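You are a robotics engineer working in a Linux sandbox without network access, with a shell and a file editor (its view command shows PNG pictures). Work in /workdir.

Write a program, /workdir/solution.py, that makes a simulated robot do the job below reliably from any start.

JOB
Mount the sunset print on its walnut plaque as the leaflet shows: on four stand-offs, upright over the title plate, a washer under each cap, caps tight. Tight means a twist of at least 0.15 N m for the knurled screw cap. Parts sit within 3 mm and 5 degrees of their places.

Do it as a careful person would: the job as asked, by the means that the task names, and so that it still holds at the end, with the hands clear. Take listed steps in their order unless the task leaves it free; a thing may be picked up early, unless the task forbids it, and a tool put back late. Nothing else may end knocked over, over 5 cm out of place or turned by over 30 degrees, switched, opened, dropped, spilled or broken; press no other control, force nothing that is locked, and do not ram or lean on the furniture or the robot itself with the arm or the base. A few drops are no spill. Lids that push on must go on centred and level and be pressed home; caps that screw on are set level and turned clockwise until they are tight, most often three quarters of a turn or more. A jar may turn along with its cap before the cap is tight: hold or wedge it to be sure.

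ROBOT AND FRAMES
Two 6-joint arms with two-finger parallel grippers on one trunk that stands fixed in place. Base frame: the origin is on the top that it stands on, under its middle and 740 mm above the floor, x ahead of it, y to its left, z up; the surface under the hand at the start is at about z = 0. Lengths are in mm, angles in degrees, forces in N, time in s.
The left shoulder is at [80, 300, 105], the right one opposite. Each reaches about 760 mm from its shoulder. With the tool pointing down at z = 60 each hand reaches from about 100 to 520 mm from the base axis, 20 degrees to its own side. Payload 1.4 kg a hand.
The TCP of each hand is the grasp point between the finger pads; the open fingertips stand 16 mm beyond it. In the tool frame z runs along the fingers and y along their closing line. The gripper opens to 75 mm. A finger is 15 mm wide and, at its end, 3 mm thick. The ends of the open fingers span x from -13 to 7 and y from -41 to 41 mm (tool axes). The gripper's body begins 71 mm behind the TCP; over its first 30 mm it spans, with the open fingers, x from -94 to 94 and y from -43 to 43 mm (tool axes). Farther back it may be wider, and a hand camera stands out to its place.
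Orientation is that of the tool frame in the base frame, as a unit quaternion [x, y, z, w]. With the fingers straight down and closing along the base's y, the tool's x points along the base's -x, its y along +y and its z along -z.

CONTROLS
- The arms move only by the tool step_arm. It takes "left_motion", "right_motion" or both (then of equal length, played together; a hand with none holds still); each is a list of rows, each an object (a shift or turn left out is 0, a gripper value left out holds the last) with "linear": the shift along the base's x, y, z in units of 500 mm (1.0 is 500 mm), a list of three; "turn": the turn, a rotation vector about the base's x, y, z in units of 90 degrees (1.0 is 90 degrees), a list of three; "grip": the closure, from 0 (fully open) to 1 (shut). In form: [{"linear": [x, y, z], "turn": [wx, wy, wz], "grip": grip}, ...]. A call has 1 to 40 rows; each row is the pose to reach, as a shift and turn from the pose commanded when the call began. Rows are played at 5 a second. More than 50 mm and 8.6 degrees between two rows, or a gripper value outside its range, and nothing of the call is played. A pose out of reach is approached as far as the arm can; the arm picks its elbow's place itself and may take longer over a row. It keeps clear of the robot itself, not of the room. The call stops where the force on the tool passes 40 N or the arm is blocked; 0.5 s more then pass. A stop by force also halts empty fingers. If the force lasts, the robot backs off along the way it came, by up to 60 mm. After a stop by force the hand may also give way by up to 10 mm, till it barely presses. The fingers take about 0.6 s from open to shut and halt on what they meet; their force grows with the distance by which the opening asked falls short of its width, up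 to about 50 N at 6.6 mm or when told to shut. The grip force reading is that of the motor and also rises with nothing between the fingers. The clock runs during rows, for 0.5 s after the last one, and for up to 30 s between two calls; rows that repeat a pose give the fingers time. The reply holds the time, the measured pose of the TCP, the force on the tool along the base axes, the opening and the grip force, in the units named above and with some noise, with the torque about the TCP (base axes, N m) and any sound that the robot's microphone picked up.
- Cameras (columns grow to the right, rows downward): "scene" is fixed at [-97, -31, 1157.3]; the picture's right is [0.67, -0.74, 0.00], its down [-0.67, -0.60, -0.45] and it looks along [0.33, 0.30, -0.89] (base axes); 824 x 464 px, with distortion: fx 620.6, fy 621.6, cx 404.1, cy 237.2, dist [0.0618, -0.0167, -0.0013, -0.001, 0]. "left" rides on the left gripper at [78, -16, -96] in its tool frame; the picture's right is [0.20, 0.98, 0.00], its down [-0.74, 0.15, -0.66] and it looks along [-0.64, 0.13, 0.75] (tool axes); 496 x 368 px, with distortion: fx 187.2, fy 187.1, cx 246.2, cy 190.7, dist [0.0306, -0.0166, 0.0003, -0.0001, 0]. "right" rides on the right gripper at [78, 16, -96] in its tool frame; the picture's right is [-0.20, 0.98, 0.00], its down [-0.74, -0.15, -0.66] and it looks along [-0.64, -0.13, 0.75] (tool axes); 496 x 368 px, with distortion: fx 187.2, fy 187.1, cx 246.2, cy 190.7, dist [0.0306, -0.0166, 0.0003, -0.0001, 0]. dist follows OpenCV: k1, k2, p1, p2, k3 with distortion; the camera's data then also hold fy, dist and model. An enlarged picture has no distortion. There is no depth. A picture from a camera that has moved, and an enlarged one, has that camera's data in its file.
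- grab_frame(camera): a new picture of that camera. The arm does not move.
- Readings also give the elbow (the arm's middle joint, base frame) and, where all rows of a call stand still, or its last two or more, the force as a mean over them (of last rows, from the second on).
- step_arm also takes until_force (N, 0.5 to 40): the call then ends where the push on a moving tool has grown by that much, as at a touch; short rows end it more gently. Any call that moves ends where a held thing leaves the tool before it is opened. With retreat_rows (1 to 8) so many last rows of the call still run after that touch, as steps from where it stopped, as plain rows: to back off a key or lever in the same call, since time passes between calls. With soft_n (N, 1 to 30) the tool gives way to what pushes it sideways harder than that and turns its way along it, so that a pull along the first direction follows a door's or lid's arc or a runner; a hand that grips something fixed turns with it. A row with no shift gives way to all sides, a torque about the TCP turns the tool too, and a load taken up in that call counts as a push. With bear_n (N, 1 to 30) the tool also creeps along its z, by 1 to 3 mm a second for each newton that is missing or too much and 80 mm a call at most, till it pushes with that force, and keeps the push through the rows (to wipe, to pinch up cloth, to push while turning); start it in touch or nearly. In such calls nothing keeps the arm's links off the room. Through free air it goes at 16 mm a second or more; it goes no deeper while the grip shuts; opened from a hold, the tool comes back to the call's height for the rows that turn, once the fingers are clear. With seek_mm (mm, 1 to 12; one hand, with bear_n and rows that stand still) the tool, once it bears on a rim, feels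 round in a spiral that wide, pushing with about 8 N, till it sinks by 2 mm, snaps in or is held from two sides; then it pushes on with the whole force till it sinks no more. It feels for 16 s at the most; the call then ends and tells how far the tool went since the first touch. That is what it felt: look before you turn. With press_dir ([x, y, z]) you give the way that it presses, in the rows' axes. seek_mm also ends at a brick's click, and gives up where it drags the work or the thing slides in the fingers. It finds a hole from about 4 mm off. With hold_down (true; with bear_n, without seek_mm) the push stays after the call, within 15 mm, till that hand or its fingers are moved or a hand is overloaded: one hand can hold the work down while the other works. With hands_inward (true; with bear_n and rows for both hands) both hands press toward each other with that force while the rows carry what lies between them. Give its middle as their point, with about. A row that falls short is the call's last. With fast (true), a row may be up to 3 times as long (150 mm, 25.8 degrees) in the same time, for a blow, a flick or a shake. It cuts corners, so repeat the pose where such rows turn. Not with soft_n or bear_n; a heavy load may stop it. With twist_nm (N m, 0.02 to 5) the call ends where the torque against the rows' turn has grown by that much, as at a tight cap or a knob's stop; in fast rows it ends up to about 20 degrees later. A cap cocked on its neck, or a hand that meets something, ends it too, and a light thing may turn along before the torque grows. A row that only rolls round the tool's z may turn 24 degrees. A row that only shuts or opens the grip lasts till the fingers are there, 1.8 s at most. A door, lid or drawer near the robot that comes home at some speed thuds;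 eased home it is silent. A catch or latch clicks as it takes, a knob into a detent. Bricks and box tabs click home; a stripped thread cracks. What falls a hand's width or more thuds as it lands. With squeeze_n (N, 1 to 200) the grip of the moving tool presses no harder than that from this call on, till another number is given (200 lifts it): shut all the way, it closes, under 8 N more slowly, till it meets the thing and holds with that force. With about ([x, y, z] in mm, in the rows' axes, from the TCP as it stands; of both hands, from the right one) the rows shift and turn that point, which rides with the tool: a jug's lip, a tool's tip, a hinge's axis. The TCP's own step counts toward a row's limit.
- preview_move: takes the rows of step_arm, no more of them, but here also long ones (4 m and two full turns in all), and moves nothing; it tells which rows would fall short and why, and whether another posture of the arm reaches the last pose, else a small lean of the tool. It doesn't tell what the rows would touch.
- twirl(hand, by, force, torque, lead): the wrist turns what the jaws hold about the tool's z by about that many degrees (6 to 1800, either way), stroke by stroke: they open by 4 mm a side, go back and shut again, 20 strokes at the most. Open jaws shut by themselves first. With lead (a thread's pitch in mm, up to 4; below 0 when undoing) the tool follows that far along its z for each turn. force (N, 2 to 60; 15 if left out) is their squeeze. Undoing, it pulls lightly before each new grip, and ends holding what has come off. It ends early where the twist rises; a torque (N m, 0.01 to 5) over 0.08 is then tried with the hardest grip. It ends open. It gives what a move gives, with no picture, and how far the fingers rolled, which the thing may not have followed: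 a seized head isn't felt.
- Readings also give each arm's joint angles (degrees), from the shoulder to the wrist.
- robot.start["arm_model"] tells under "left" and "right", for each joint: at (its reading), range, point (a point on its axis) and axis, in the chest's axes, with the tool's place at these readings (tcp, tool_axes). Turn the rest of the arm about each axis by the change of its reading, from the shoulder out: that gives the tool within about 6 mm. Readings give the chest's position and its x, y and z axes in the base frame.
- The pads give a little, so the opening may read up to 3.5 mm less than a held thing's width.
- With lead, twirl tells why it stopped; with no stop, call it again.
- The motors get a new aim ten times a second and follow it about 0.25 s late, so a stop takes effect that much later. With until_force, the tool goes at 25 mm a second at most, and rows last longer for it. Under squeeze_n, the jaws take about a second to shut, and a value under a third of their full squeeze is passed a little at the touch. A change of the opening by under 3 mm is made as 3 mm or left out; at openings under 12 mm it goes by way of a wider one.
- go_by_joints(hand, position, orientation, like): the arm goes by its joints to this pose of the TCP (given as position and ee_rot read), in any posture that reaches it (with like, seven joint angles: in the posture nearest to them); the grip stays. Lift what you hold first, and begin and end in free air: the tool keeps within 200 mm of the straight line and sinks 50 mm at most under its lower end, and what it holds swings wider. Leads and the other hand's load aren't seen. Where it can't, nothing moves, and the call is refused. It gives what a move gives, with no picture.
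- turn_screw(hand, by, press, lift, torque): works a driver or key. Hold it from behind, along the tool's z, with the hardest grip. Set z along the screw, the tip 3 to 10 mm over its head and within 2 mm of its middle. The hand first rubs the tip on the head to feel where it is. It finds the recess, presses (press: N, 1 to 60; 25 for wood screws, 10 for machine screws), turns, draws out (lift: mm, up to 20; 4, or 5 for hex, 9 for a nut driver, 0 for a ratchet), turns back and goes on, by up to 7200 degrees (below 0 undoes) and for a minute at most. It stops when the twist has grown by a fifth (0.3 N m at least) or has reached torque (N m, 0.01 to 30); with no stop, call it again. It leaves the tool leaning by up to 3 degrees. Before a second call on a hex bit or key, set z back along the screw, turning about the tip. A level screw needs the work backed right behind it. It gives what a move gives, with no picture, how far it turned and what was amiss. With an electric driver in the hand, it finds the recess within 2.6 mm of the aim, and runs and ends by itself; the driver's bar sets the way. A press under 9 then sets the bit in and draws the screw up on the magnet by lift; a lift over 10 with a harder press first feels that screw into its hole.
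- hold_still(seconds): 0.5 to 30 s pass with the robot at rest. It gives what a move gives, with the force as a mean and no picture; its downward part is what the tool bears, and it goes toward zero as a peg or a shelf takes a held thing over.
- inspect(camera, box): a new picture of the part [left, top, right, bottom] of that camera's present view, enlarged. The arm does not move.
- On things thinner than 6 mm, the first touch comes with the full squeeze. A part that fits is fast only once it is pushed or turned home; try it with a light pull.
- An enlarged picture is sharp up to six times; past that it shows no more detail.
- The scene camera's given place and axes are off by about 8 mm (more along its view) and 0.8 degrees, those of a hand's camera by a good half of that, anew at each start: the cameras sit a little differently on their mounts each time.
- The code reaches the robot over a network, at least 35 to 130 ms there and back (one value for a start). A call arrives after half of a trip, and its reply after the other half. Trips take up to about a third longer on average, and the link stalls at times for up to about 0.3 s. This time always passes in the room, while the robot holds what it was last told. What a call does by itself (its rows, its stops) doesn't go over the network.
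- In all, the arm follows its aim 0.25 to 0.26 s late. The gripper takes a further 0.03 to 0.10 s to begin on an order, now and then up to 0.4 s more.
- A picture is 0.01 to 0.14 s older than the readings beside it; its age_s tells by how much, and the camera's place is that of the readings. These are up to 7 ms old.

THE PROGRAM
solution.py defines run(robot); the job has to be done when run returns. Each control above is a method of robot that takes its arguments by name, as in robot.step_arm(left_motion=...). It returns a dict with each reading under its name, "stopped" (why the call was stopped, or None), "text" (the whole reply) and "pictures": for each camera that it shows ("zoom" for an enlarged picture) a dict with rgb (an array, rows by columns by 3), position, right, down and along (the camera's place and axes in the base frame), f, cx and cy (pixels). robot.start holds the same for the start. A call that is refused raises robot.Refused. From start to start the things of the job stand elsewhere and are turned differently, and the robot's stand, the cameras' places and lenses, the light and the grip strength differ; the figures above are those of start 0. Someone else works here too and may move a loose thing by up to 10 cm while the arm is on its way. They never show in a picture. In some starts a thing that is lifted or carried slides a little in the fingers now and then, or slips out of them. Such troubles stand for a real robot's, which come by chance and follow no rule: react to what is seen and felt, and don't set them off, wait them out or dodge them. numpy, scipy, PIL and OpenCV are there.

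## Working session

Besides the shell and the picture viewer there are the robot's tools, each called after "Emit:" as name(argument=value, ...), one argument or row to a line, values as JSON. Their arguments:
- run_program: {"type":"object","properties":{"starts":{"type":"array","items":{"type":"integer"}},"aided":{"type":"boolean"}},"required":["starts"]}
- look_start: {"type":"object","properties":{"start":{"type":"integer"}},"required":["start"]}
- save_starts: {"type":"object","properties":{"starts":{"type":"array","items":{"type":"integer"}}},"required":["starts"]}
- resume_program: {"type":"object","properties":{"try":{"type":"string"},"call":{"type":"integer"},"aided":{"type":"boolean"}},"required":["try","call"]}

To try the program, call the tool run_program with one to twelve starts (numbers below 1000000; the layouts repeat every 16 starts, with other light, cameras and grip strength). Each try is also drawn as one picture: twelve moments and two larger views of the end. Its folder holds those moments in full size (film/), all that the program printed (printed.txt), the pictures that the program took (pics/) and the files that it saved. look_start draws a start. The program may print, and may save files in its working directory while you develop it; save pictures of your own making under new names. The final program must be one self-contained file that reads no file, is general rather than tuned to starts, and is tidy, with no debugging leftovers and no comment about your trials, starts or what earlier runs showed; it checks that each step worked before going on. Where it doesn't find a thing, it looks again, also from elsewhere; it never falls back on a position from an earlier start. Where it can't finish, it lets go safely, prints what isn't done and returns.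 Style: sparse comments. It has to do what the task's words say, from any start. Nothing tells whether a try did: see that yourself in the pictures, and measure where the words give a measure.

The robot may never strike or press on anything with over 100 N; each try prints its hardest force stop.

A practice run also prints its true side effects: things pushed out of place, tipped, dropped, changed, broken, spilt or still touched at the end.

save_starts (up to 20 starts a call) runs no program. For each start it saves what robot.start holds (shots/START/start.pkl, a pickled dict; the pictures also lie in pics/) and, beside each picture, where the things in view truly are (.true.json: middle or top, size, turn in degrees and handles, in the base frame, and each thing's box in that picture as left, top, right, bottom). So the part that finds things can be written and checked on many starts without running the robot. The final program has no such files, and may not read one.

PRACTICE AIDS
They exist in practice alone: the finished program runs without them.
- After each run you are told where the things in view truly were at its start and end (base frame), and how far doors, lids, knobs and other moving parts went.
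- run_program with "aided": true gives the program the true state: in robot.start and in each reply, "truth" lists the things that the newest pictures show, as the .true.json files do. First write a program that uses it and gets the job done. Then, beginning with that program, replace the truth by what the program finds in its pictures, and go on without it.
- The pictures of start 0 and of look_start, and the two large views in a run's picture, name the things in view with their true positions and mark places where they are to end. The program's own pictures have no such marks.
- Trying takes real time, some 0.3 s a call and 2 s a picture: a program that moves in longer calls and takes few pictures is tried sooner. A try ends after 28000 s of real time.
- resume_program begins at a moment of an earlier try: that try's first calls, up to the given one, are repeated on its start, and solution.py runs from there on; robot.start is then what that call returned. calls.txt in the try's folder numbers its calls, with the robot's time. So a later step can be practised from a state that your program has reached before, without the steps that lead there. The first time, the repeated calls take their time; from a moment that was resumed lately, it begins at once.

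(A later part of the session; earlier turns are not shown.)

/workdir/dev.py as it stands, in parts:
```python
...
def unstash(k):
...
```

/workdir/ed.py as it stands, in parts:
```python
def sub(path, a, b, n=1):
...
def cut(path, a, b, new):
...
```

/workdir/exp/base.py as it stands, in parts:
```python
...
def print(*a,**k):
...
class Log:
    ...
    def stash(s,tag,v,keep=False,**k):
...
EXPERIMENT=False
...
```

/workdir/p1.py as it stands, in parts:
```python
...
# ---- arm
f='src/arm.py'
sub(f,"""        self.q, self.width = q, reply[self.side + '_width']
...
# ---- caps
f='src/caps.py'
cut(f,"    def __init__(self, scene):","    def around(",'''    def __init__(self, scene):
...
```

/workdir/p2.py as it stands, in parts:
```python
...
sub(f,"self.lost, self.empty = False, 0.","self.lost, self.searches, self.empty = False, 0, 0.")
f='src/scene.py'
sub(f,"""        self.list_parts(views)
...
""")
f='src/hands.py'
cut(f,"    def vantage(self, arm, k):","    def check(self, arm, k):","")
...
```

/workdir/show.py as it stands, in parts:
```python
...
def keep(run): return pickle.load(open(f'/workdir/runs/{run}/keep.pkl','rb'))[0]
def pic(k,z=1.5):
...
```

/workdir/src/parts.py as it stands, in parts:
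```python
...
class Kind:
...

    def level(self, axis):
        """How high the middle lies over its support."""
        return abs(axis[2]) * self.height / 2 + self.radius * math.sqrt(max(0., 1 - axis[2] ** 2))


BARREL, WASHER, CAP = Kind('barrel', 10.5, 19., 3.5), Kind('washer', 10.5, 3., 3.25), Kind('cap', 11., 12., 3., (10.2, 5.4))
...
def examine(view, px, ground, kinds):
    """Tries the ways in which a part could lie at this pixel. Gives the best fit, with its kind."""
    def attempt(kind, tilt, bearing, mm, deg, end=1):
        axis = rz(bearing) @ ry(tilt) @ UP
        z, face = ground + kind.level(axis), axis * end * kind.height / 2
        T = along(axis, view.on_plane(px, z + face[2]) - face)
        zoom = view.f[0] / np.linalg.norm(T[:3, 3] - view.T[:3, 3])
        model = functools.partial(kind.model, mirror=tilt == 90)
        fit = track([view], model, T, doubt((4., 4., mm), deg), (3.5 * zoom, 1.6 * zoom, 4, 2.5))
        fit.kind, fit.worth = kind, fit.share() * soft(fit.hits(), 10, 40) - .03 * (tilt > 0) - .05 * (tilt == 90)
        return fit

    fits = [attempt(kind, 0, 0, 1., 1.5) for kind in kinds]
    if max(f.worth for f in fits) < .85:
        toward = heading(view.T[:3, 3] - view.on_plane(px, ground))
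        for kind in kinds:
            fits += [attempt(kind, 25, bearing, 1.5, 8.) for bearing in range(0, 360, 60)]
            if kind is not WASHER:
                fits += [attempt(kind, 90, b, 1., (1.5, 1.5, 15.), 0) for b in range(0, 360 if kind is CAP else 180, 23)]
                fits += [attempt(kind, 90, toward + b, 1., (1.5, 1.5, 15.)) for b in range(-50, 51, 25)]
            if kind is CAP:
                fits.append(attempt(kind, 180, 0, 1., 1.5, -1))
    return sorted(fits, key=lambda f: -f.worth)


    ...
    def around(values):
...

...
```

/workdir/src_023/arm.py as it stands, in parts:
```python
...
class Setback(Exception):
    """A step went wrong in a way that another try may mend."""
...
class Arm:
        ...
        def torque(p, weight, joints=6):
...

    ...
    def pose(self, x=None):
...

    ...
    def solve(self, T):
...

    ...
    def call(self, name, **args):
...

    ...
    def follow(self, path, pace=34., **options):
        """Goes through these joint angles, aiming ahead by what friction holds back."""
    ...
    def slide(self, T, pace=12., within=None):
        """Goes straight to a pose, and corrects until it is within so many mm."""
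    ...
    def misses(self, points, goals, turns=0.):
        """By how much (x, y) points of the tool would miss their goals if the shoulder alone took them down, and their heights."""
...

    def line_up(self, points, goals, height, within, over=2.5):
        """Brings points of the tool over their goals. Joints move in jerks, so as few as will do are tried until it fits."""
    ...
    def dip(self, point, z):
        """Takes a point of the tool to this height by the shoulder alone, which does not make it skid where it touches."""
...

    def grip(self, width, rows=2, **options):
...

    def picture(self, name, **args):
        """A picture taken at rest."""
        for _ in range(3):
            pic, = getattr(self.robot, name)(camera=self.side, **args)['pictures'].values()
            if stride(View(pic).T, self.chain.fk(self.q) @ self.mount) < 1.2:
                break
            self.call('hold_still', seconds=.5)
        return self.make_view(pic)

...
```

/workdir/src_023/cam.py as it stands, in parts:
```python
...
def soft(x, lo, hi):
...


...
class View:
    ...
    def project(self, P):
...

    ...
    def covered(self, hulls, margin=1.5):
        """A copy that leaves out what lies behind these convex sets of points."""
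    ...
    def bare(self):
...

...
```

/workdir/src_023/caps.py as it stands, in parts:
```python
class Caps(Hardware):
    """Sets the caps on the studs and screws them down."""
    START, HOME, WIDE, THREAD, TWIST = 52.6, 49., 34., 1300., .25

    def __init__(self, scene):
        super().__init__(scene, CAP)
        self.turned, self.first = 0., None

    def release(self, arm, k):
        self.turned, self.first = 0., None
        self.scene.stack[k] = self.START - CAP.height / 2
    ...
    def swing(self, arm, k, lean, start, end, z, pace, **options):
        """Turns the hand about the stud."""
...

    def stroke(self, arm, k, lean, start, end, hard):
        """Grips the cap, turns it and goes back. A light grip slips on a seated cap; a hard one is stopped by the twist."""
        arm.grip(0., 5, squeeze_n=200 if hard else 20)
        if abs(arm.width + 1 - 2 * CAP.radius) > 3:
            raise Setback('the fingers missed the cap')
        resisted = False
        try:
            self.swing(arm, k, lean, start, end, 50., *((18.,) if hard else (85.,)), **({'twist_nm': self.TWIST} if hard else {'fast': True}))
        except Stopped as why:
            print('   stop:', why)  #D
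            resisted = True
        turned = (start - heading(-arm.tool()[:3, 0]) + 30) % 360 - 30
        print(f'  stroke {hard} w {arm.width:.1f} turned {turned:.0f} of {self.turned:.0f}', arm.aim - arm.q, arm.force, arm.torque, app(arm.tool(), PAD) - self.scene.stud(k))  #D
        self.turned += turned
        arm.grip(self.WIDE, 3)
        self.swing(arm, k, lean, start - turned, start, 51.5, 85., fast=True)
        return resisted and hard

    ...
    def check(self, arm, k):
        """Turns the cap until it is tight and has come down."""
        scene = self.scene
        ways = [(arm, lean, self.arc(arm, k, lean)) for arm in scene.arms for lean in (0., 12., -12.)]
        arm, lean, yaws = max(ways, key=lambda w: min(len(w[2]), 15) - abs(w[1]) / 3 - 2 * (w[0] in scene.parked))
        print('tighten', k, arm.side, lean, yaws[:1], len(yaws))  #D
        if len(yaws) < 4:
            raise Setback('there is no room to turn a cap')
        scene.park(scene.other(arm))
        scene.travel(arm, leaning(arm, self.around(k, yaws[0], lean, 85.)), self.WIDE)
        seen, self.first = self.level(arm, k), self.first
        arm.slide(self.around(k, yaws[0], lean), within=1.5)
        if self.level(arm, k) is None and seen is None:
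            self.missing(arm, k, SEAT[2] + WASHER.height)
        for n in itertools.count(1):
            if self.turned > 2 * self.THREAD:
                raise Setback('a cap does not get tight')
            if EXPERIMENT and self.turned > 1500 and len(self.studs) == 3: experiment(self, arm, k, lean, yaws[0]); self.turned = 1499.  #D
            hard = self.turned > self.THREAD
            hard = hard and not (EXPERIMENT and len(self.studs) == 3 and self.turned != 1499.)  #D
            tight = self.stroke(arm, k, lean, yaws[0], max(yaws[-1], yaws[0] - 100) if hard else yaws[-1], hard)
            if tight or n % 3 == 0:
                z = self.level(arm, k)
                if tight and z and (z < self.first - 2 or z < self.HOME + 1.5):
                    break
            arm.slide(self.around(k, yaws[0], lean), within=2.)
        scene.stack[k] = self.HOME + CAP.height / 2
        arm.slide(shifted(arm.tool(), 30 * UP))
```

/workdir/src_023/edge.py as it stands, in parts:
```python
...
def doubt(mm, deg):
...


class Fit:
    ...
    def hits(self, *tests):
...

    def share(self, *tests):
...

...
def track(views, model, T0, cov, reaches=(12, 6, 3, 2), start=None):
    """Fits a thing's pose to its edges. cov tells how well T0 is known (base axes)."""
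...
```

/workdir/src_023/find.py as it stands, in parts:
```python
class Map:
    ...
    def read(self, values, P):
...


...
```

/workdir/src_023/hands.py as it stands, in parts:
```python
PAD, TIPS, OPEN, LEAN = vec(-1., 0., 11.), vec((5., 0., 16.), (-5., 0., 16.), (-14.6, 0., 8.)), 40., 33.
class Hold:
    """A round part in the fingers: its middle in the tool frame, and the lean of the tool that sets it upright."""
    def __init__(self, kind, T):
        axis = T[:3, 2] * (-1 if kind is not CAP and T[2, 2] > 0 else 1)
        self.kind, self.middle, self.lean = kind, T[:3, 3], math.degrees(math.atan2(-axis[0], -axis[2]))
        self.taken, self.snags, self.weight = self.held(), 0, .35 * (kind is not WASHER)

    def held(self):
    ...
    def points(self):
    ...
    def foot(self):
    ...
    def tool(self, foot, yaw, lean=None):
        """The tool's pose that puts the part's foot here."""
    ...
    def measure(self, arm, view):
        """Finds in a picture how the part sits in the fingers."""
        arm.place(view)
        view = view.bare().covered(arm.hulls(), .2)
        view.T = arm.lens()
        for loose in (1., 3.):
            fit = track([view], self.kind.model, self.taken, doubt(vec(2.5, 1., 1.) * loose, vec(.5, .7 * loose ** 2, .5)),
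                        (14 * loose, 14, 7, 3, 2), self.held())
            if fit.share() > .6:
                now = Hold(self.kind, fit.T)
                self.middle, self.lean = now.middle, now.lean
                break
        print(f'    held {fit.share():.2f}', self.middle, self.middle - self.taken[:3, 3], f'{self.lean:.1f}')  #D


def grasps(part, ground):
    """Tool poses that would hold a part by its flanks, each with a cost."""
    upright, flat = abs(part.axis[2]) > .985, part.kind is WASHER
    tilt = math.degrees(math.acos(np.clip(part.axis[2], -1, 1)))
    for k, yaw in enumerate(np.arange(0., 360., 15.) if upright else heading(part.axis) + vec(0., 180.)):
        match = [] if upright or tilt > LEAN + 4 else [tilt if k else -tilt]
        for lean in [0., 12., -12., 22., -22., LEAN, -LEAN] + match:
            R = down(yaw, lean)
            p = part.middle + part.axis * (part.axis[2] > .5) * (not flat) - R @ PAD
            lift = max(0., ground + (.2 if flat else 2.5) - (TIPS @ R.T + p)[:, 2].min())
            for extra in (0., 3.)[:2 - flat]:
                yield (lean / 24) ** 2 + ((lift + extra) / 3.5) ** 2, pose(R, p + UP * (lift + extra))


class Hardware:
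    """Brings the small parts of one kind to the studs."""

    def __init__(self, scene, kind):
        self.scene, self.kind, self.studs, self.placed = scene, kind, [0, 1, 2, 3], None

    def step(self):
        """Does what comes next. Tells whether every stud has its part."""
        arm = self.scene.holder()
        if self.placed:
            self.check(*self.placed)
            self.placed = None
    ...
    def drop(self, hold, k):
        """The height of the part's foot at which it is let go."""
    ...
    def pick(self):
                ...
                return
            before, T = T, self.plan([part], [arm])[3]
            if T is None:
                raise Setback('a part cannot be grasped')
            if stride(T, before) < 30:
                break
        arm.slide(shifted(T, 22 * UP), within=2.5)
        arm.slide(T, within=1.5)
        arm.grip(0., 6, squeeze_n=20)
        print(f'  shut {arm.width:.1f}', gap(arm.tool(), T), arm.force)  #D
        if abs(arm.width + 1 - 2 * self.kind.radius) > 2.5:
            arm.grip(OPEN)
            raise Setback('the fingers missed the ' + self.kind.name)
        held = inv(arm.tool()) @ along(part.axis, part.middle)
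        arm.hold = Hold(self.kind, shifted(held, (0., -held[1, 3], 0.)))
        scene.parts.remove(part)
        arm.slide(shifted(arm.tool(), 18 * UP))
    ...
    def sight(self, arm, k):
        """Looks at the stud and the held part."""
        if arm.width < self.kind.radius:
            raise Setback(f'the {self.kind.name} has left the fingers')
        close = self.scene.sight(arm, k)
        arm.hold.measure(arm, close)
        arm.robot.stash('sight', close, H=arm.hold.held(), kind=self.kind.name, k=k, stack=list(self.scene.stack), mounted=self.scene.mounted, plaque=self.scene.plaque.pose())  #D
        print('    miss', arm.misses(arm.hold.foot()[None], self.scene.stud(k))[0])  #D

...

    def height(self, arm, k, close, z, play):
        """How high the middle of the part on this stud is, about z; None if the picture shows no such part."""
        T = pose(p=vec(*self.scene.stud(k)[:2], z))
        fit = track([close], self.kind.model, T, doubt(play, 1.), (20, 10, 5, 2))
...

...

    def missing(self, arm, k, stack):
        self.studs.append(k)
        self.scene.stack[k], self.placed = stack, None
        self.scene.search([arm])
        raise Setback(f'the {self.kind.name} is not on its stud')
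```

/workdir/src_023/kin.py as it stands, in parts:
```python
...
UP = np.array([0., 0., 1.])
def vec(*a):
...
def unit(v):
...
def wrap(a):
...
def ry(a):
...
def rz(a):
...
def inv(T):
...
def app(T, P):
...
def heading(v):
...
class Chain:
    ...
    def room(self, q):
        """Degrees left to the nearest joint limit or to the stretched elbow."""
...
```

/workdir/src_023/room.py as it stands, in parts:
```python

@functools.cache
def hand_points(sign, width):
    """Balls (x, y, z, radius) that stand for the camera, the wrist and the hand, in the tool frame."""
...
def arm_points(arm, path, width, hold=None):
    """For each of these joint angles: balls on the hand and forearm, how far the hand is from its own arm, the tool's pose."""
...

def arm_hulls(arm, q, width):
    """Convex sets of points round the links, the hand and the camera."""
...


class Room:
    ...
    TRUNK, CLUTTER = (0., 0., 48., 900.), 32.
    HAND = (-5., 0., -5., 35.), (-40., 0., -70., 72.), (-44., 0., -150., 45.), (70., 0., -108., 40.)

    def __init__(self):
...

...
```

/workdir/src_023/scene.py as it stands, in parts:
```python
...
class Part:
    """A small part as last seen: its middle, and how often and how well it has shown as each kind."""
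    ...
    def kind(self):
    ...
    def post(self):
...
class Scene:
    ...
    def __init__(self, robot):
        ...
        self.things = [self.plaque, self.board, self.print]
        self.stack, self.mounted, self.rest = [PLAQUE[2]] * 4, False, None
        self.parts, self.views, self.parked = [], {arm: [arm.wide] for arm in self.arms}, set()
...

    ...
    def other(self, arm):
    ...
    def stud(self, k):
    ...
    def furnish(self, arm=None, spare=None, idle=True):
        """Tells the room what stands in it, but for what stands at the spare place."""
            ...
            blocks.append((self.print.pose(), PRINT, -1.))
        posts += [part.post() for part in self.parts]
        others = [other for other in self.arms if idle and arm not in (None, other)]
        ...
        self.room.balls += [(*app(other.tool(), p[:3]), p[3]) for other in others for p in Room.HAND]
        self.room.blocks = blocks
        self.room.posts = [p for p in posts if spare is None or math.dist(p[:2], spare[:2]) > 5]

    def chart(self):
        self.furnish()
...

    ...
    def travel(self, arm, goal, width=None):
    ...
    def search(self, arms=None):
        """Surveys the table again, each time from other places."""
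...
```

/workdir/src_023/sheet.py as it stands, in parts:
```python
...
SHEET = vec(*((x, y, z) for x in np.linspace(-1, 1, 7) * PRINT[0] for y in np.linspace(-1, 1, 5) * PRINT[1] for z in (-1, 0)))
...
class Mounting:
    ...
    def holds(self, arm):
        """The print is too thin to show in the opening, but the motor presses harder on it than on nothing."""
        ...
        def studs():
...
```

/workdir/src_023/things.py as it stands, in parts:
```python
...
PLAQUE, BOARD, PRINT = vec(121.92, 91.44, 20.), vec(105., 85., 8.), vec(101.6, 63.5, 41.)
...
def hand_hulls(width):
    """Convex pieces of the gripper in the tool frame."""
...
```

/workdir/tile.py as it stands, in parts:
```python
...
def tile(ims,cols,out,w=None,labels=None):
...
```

```bash
cd /workdir && cat > e.py <<'E'
from ed import *
# parts
f='src/parts.py'
sub(f,"soft(fit.hits(), 10, 40) - .03","soft(fit.hits(), 15, 50) - .03")
sub(f,'''            if kind is not WASHER:
                fits += [attempt(kind, 90, b''','''            if kind is WASHER:
                fits += [attempt(kind, 52, bearing, 1.5, 10., 0) for bearing in range(0, 360, 30)]
            else:
                fits += [attempt(kind, 90, b''')
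# hands
f='src/hands.py'
sub(f,"self.taken, self.snags, self.weight = self.held(), 0, .35 * (kind is not WASHER)","self.taken, self.snags, self.depth, self.weight = self.held(), 0, 0., .35 * (kind is not WASHER)")
cut(f,'        """Finds in a picture how the part sits in the fingers."""',"def grasps(",'''        """Finds in a picture how the part sits in the fingers. Tells whether it was made out."""
        arm.place(view)
        view = view.bare().covered(arm.hulls(), .2)
        view.T = arm.lens()
        best = first = track([view], self.kind.model, self.taken, doubt((2.5, 1., 1.), (.5, .7, .5)), (14, 14, 7, 3, 2), self.held())
        for tilt in (0., 22., -22., 45., -45.)[:5 if self.kind is WASHER else 1] * (first.share() < .85):
            fit = track([view], self.kind.model, self.held() @ pose(ry(tilt)), doubt((6., 2., 3.), (.5, 9., .5)), (40, 14, 7, 3, 2))
            best = max(best, fit, key=lambda f: f.share() + .1 * (f is first))
        if best.share() > .6:
            now = Hold(self.kind, best.T)
            self.middle, self.lean, self.taken = now.middle, now.lean, self.taken if best is first else now.taken
        print(f'    held {first.share():.2f} {best.share():.2f}', self.middle, f'{self.lean:.1f}')  #D
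        return best.share() > .6

    def aim(self, arm, top):
        """Where the foot seems to be when it is on this stud's top; the pictures tell depth less well than direction."""
        return top + self.depth * unit(top - (arm.tool() @ arm.lens())[:3, 3])


''')
sub(f,"arm.grip(0., 6, squeeze_n=20)","arm.grip(0., 6, squeeze_n=45)")
cut(f,'        """Looks at the stud and the held part."""',"    def height(",'''        """Looks at the stud and the held part. Tells whether the part was made out."""
        if arm.width < self.kind.radius:
            raise Setback(f'the {self.kind.name} has left the fingers')
        close = self.scene.sight(arm, k)
        seen = arm.hold.measure(arm, close)
        arm.robot.stash('sight', close, H=arm.hold.held(), kind=self.kind.name, k=k, stack=list(self.scene.stack), mounted=self.scene.mounted, plaque=self.scene.plaque.pose())  #D
        print('    miss', arm.misses(arm.hold.foot()[None], self.scene.stud(k))[0])  #D
        return seen

    def seat(self, arm, k, yaw):
        scene, hold, lean = self.scene, arm.hold, arm.hold.lean
        print('seat', k, yaw, f'{hold.lean:.1f}')  #D
        scene.travel(arm, arm.solve(hold.tool(scene.stud(k) + 18 * UP, yaw)))
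        self.sight(arm, k)
        for _ in range(4):
            if abs(hold.lean - lean) > 7:
                raise Setback(f'the {self.kind.name} has turned in the fingers')
            arm.slide(hold.tool(scene.stud(k) + 5 * UP, yaw), within=2.)
            for _ in range(3):
                arm.line_up(hold.foot()[None], hold.aim(arm, scene.stud(k)), 4.5, .45)
                self.sight(arm, k)
                if np.linalg.norm(arm.misses(hold.foot()[None], hold.aim(arm, scene.stud(k)))[0, :2]) < .6:
                    break
            if self.thread(arm, k):
                if app(arm.tool(), hold.foot())[2] > self.drop(hold, k) + 2:
                    arm.slide(hold.tool(vec(*scene.stud(k)[:2], self.drop(hold, k)), yaw), 6.)
                return
            arm.dip(hold.foot(), scene.stud(k)[2] + 7.)
        raise Setback(f'the {self.kind.name} does not go on the stud')

    def thread(self, arm, k):
        """Lowers the part, and tells whether the stud has gone into it."""
        hold, lean = arm.hold, arm.hold.lean
        for depth in (6., 8.5):
            arm.dip(hold.foot(), hold.aim(arm, self.scene.stud(k))[2] - depth)
            felt = (self.scene.stud(k) - app(arm.tool(), hold.foot()))[2]
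            known = self.sight(arm, k)
            seen = self.scene.stud(k) - app(arm.tool(), hold.foot())
            print(f'  dip {felt:.1f}', seen, arm.aim - arm.q, arm.force)  #D
            if abs(hold.lean - lean) > 12 or self.kind is WASHER and not known:
                return False
            if (felt + seen[2]) / 2 > self.ENTERED:
                return np.linalg.norm(seen[:2]) < 3
            if (felt + seen[2]) / 2 < self.ENTERED - 1.5:
                break
        if abs(hold.lean - lean) < 4:
            hold.depth += .7 * (np.clip(1.2 * seen[2], -3., 3.) - hold.depth)
        return False

''')
sub(f,'''    """Brings the small parts of one kind to the studs."""
''','''    """Brings the small parts of one kind to the studs."""
    ENTERED = 3.6
''')
cut(f,"    def missing(self, arm, k, stack):",None,'''    def missing(self, arm, k, stack):
        """Searches for a part that should be on this stud; it may be leaning against it."""
        self.studs.append(k)
        self.scene.stack[k], self.placed = stack, None
        self.scene.search([arm])
        if all(math.dist(part.middle[:2], self.scene.stud(k)[:2]) > 15 for part in self.scene.parts):
            self.scene.parts.append(part := Part(self.scene.stud(k) - UP))
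            part.votes, part.snags = {self.kind: 1.}, -2
        raise Setback(f'the {self.kind.name} is not on its stud')
''')
# caps
f='src/caps.py'
sub(f,"START, HOME, WIDE, THREAD, TWIST = 52.6, 49., 34., 1300., .25","ENTERED, START, HOME, WIDE, THREAD, FIRM = 2.4, 52.6, 49., 34., 1340., .36")
cut(f,"    def stroke(","    def level(",'''    def stroke(self, arm, k, lean, start, end):
        """Grips the cap, turns it and goes back: fast with a grip that would slip, near the end slowly. Tells whether it is tight."""
        slow = self.turned + start - end > self.THREAD - 250
        arm.grip(0., 5, squeeze_n=200 if slow else 35)
        if abs(arm.width + 1 - 2 * CAP.radius) > 3:
            raise Setback('the fingers missed the cap')
        try:
            self.swing(arm, k, lean, start, end, 50., 34. if slow else 85., twist_nm=.2, fast=not slow)
            resisted = arm.torque[2] > .2
        except Stopped:
            resisted = True
        turned = (start - heading(-arm.tool()[:3, 0]) + 30) % 360 - 30
        print(f'  stroke {slow} {resisted} w {arm.width:.1f} turned {turned:.0f} of {self.turned:.0f}', arm.aim - arm.q, arm.force, arm.torque, app(arm.tool(), PAD) - self.scene.stud(k))  #D
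        self.turned += turned
        tight = resisted and arm.width > CAP.radius and self.withstands(arm, k, lean, start - turned)
        arm.grip(self.WIDE, 3)
        self.swing(arm, k, lean, start - turned, start, 51.5, 85., fast=True)
        return tight

    def withstands(self, arm, k, lean, yaw):
        """Twists on in small steps with the hardest grip, till the wrist bears well over the twist that is asked."""
        arm.grip(0., 2, squeeze_n=200)
        for ahead in range(2, 21, 2):
            arm.follow([arm.solve(self.around(k, yaw - ahead, lean, 50.))])
            print(f'   twist {ahead} {wrap(yaw - heading(-arm.tool()[:3, 0])):.1f} {arm.torque[2]:.2f}')  #D
            if arm.torque[2] > self.FIRM:
                return True
            if ahead > 5 and arm.torque[2] < .13:
                break
        return False

''')
cut(f,"            if EXPERIMENT and","            if tight or n % 3",'''            tight = self.stroke(arm, k, lean, yaws[0], yaws[-1])
''')
sub(f,"if self.turned > 2 * self.THREAD:","if self.turned > 2 * self.THREAD or n > 40:")
sub(f,"if tight or n % 3 == 0:","if tight or n % 4 == 0:")
# arm
f='src/arm.py'
sub(f,'''    def picture(self, name''','''    def widen(self, width):
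        """Opens the fingers in small steps, so that they push what they meet and do not strike it."""
        steps = np.arange(width, self.width + 3., -3.3)[::-1]
        self.call('step_arm', **{self.side + '_motion': [{'grip': 1 - w / 75} for w in (*steps, width)]})

    def picture(self, name''')
# scene
f='src/scene.py'
sub(f,"self.stack, self.mounted, self.rest = [PLAQUE[2]] * 4, False, None","self.stack, self.mounted, self.rest, self.stray = [PLAQUE[2]] * 4, False, None, None")
cut(f,"        posts += [part.post() for part in self.parts]","        self.room.blocks = blocks",'''        if self.stray is not None:
            level = pose(rz(heading(self.stray[:3, 0])), (*self.stray[:2, 3], 0.))
            blocks.append((level, vec(*PRINT[:2], app(self.stray, SHEET)[:, 2].max()), -1.))
        posts += [part.post() for part in self.parts]
        self.room.balls = arm_balls(self.other(arm), self.other(arm).q) if arm and idle else []
''')
sub(f,"    def chart(self):",'''    def hand_room(self, arm):
        """Furnishes the room for a hand that may touch the print."""
        self.furnish(arm, idle=False)
        self.room.blocks = [block for block in self.room.blocks if block[1][0] != PRINT[0]]

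    def chart(self):''')
f='src/room.py'
sub(f,'''    HAND = (-5., 0., -5., 35.), (-40., 0., -70., 72.), (-44., 0., -150., 45.), (70., 0., -108., 40.)
''','')
sub(f,'''def arm_hulls(''','''def arm_balls(arm, q):
    """A few balls round the forearm, the hand and what it holds."""
    balls = np.r_[FIST, np.c_[arm.hold.points(), np.full(len(arm.hold.points()), 10.)]] if arm.hold else FIST
    return np.r_[arm_points(arm, [q], arm.width)[0][0, -4:], np.c_[app(arm.tool(q), balls[:, :3]), balls[:, 3]]]


def arm_hulls(''')
sub(f,'''@functools.cache
def hand_points''','''FIST = vec((-5., 0., -5., 35.), (-40., 0., -70., 72.), (-44., 0., -150., 45.), (70., 0., -108., 40.))


@functools.cache
def hand_points''')
E
python3 e.py; grep -n 'Room.HAND' src/*.py; cat > t.py <<'E'
exec(open('show.py').read().split("if __name__")[0])
A=[k for k in keep('023_start31') if k['tag']=='sight' and k['kind']=='washer']
class FA:
    def place(s,v): pass
    def lens(s): return s.L
    def hulls(s): return [app(s.v.T@inv(s.L),h) for h in hand_hulls(s.v.width)]
h=Hold(WASHER,A[7]['H']);L=[]
for i in range(7,30):
    k=A[i];a=FA();a.v=unstash(k);a.L=k['lens'];h.measure(a,a.v);k['H']=h.held()
def crop(k):
    im=pic(k,2.5);v=unstash(k).bare();v.T=k['lens'];p=(v.project(k['H'][:3,3])*2.5).astype(int)
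    return im[max(0,p[1]-230):p[1]+230,max(0,p[0]-250):p[0]+250]
L=[A[i] for i in (10,12,16,22)]
tile([crop(k) for k in L],4,'/workdir/v/a.png',1400,[f"{k['kind']} {k['call']}" for k in L])
E
python3 t.py
```

```text
Traceback (most recent call last):
  File "/workdir/t.py", line 9, in <module>
    k=A[i];a=FA();a.v=unstash(k);a.L=k['lens'];h.measure(a,a.v);k['H']=h.held()
                                               ~~~~~~~~~^^^^^^^
  File "/workdir/src/hands.py", line 34, in measure
    for tilt in (0., 22., -22., 45., -45.)[:5 if self.kind is WASHER else 1] * (first.share() < .85):
                ~~~~~~~~~~~~~~~~~~~~~~~~~~~~~~~~~~~~~~~~~~~~~~~~~~~~~~~~~~~~~^~~~~~~~~~~~~~~~~~~~~~~
TypeError: can't multiply sequence by non-int of type 'numpy.bool'
```

```bash
cd /workdir && sed -i 's/\[:5 if self.kind is WASHER else 1\] \* (first.share() < .85)/[:0 if first.share() > .85 else 5 if self.kind is WASHER else 1]/' src/hands.py && python3 t.py
```

```text
    held 0.98 0.98 [-0.12 -0.06  9.19] -13.0
    held 0.98 0.98 [0.2  0.04 8.7 ] -13.0
    held 0.98 0.98 [ 0.16 -0.02  8.77] -13.1
    held 0.60 0.60 [-0.58 -0.22  7.21] -13.2
    held 0.72 0.96 [-0.22 -0.07  6.99] -25.4
    held 1.00 1.00 [-0.25 -0.04  6.98] -25.4
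    held 0.96 0.96 [-0.49 -0.05  6.86] -25.4
    held 0.96 0.96 [-0.39 -0.12  6.73] -25.4
    held 0.85 0.85 [-0.4  -0.21  6.73] -25.4
    held 0.87 0.87 [-0.51 -0.15  6.73] -25.4
    held 0.91 0.91 [-0.48 -0.13  6.74] -25.3
    held 1.00 1.00 [-1.07 -0.04  7.41] -25.4
    held 1.00 1.00 [-1.09 -0.04  7.36] -25.4
    held 0.91 0.91 [-1.17 -0.01  7.34] -25.3
    held 0.93 0.93 [-1.13 -0.05  7.26] -25.4
    held 0.98 0.98 [-1.05 -0.04  7.18] -25.4
    held 0.98 0.98 [-1.19 -0.03  7.16] -25.4
    held 0.91 0.91 [-1.   -0.06  6.92] -25.4
    held 0.91 0.91 [-1.27  0.04  7.22] -25.5
    held 0.87 0.87 [-1.21 -0.08  6.9 ] -25.4
    held 0.93 0.93 [-1.16 -0.03  6.8 ] -25.3
    held 0.98 0.98 [-1.13 -0.03  6.8 ] -25.4
    held 0.91 0.91 [-1.13 -0.03  6.78] -25.4
```

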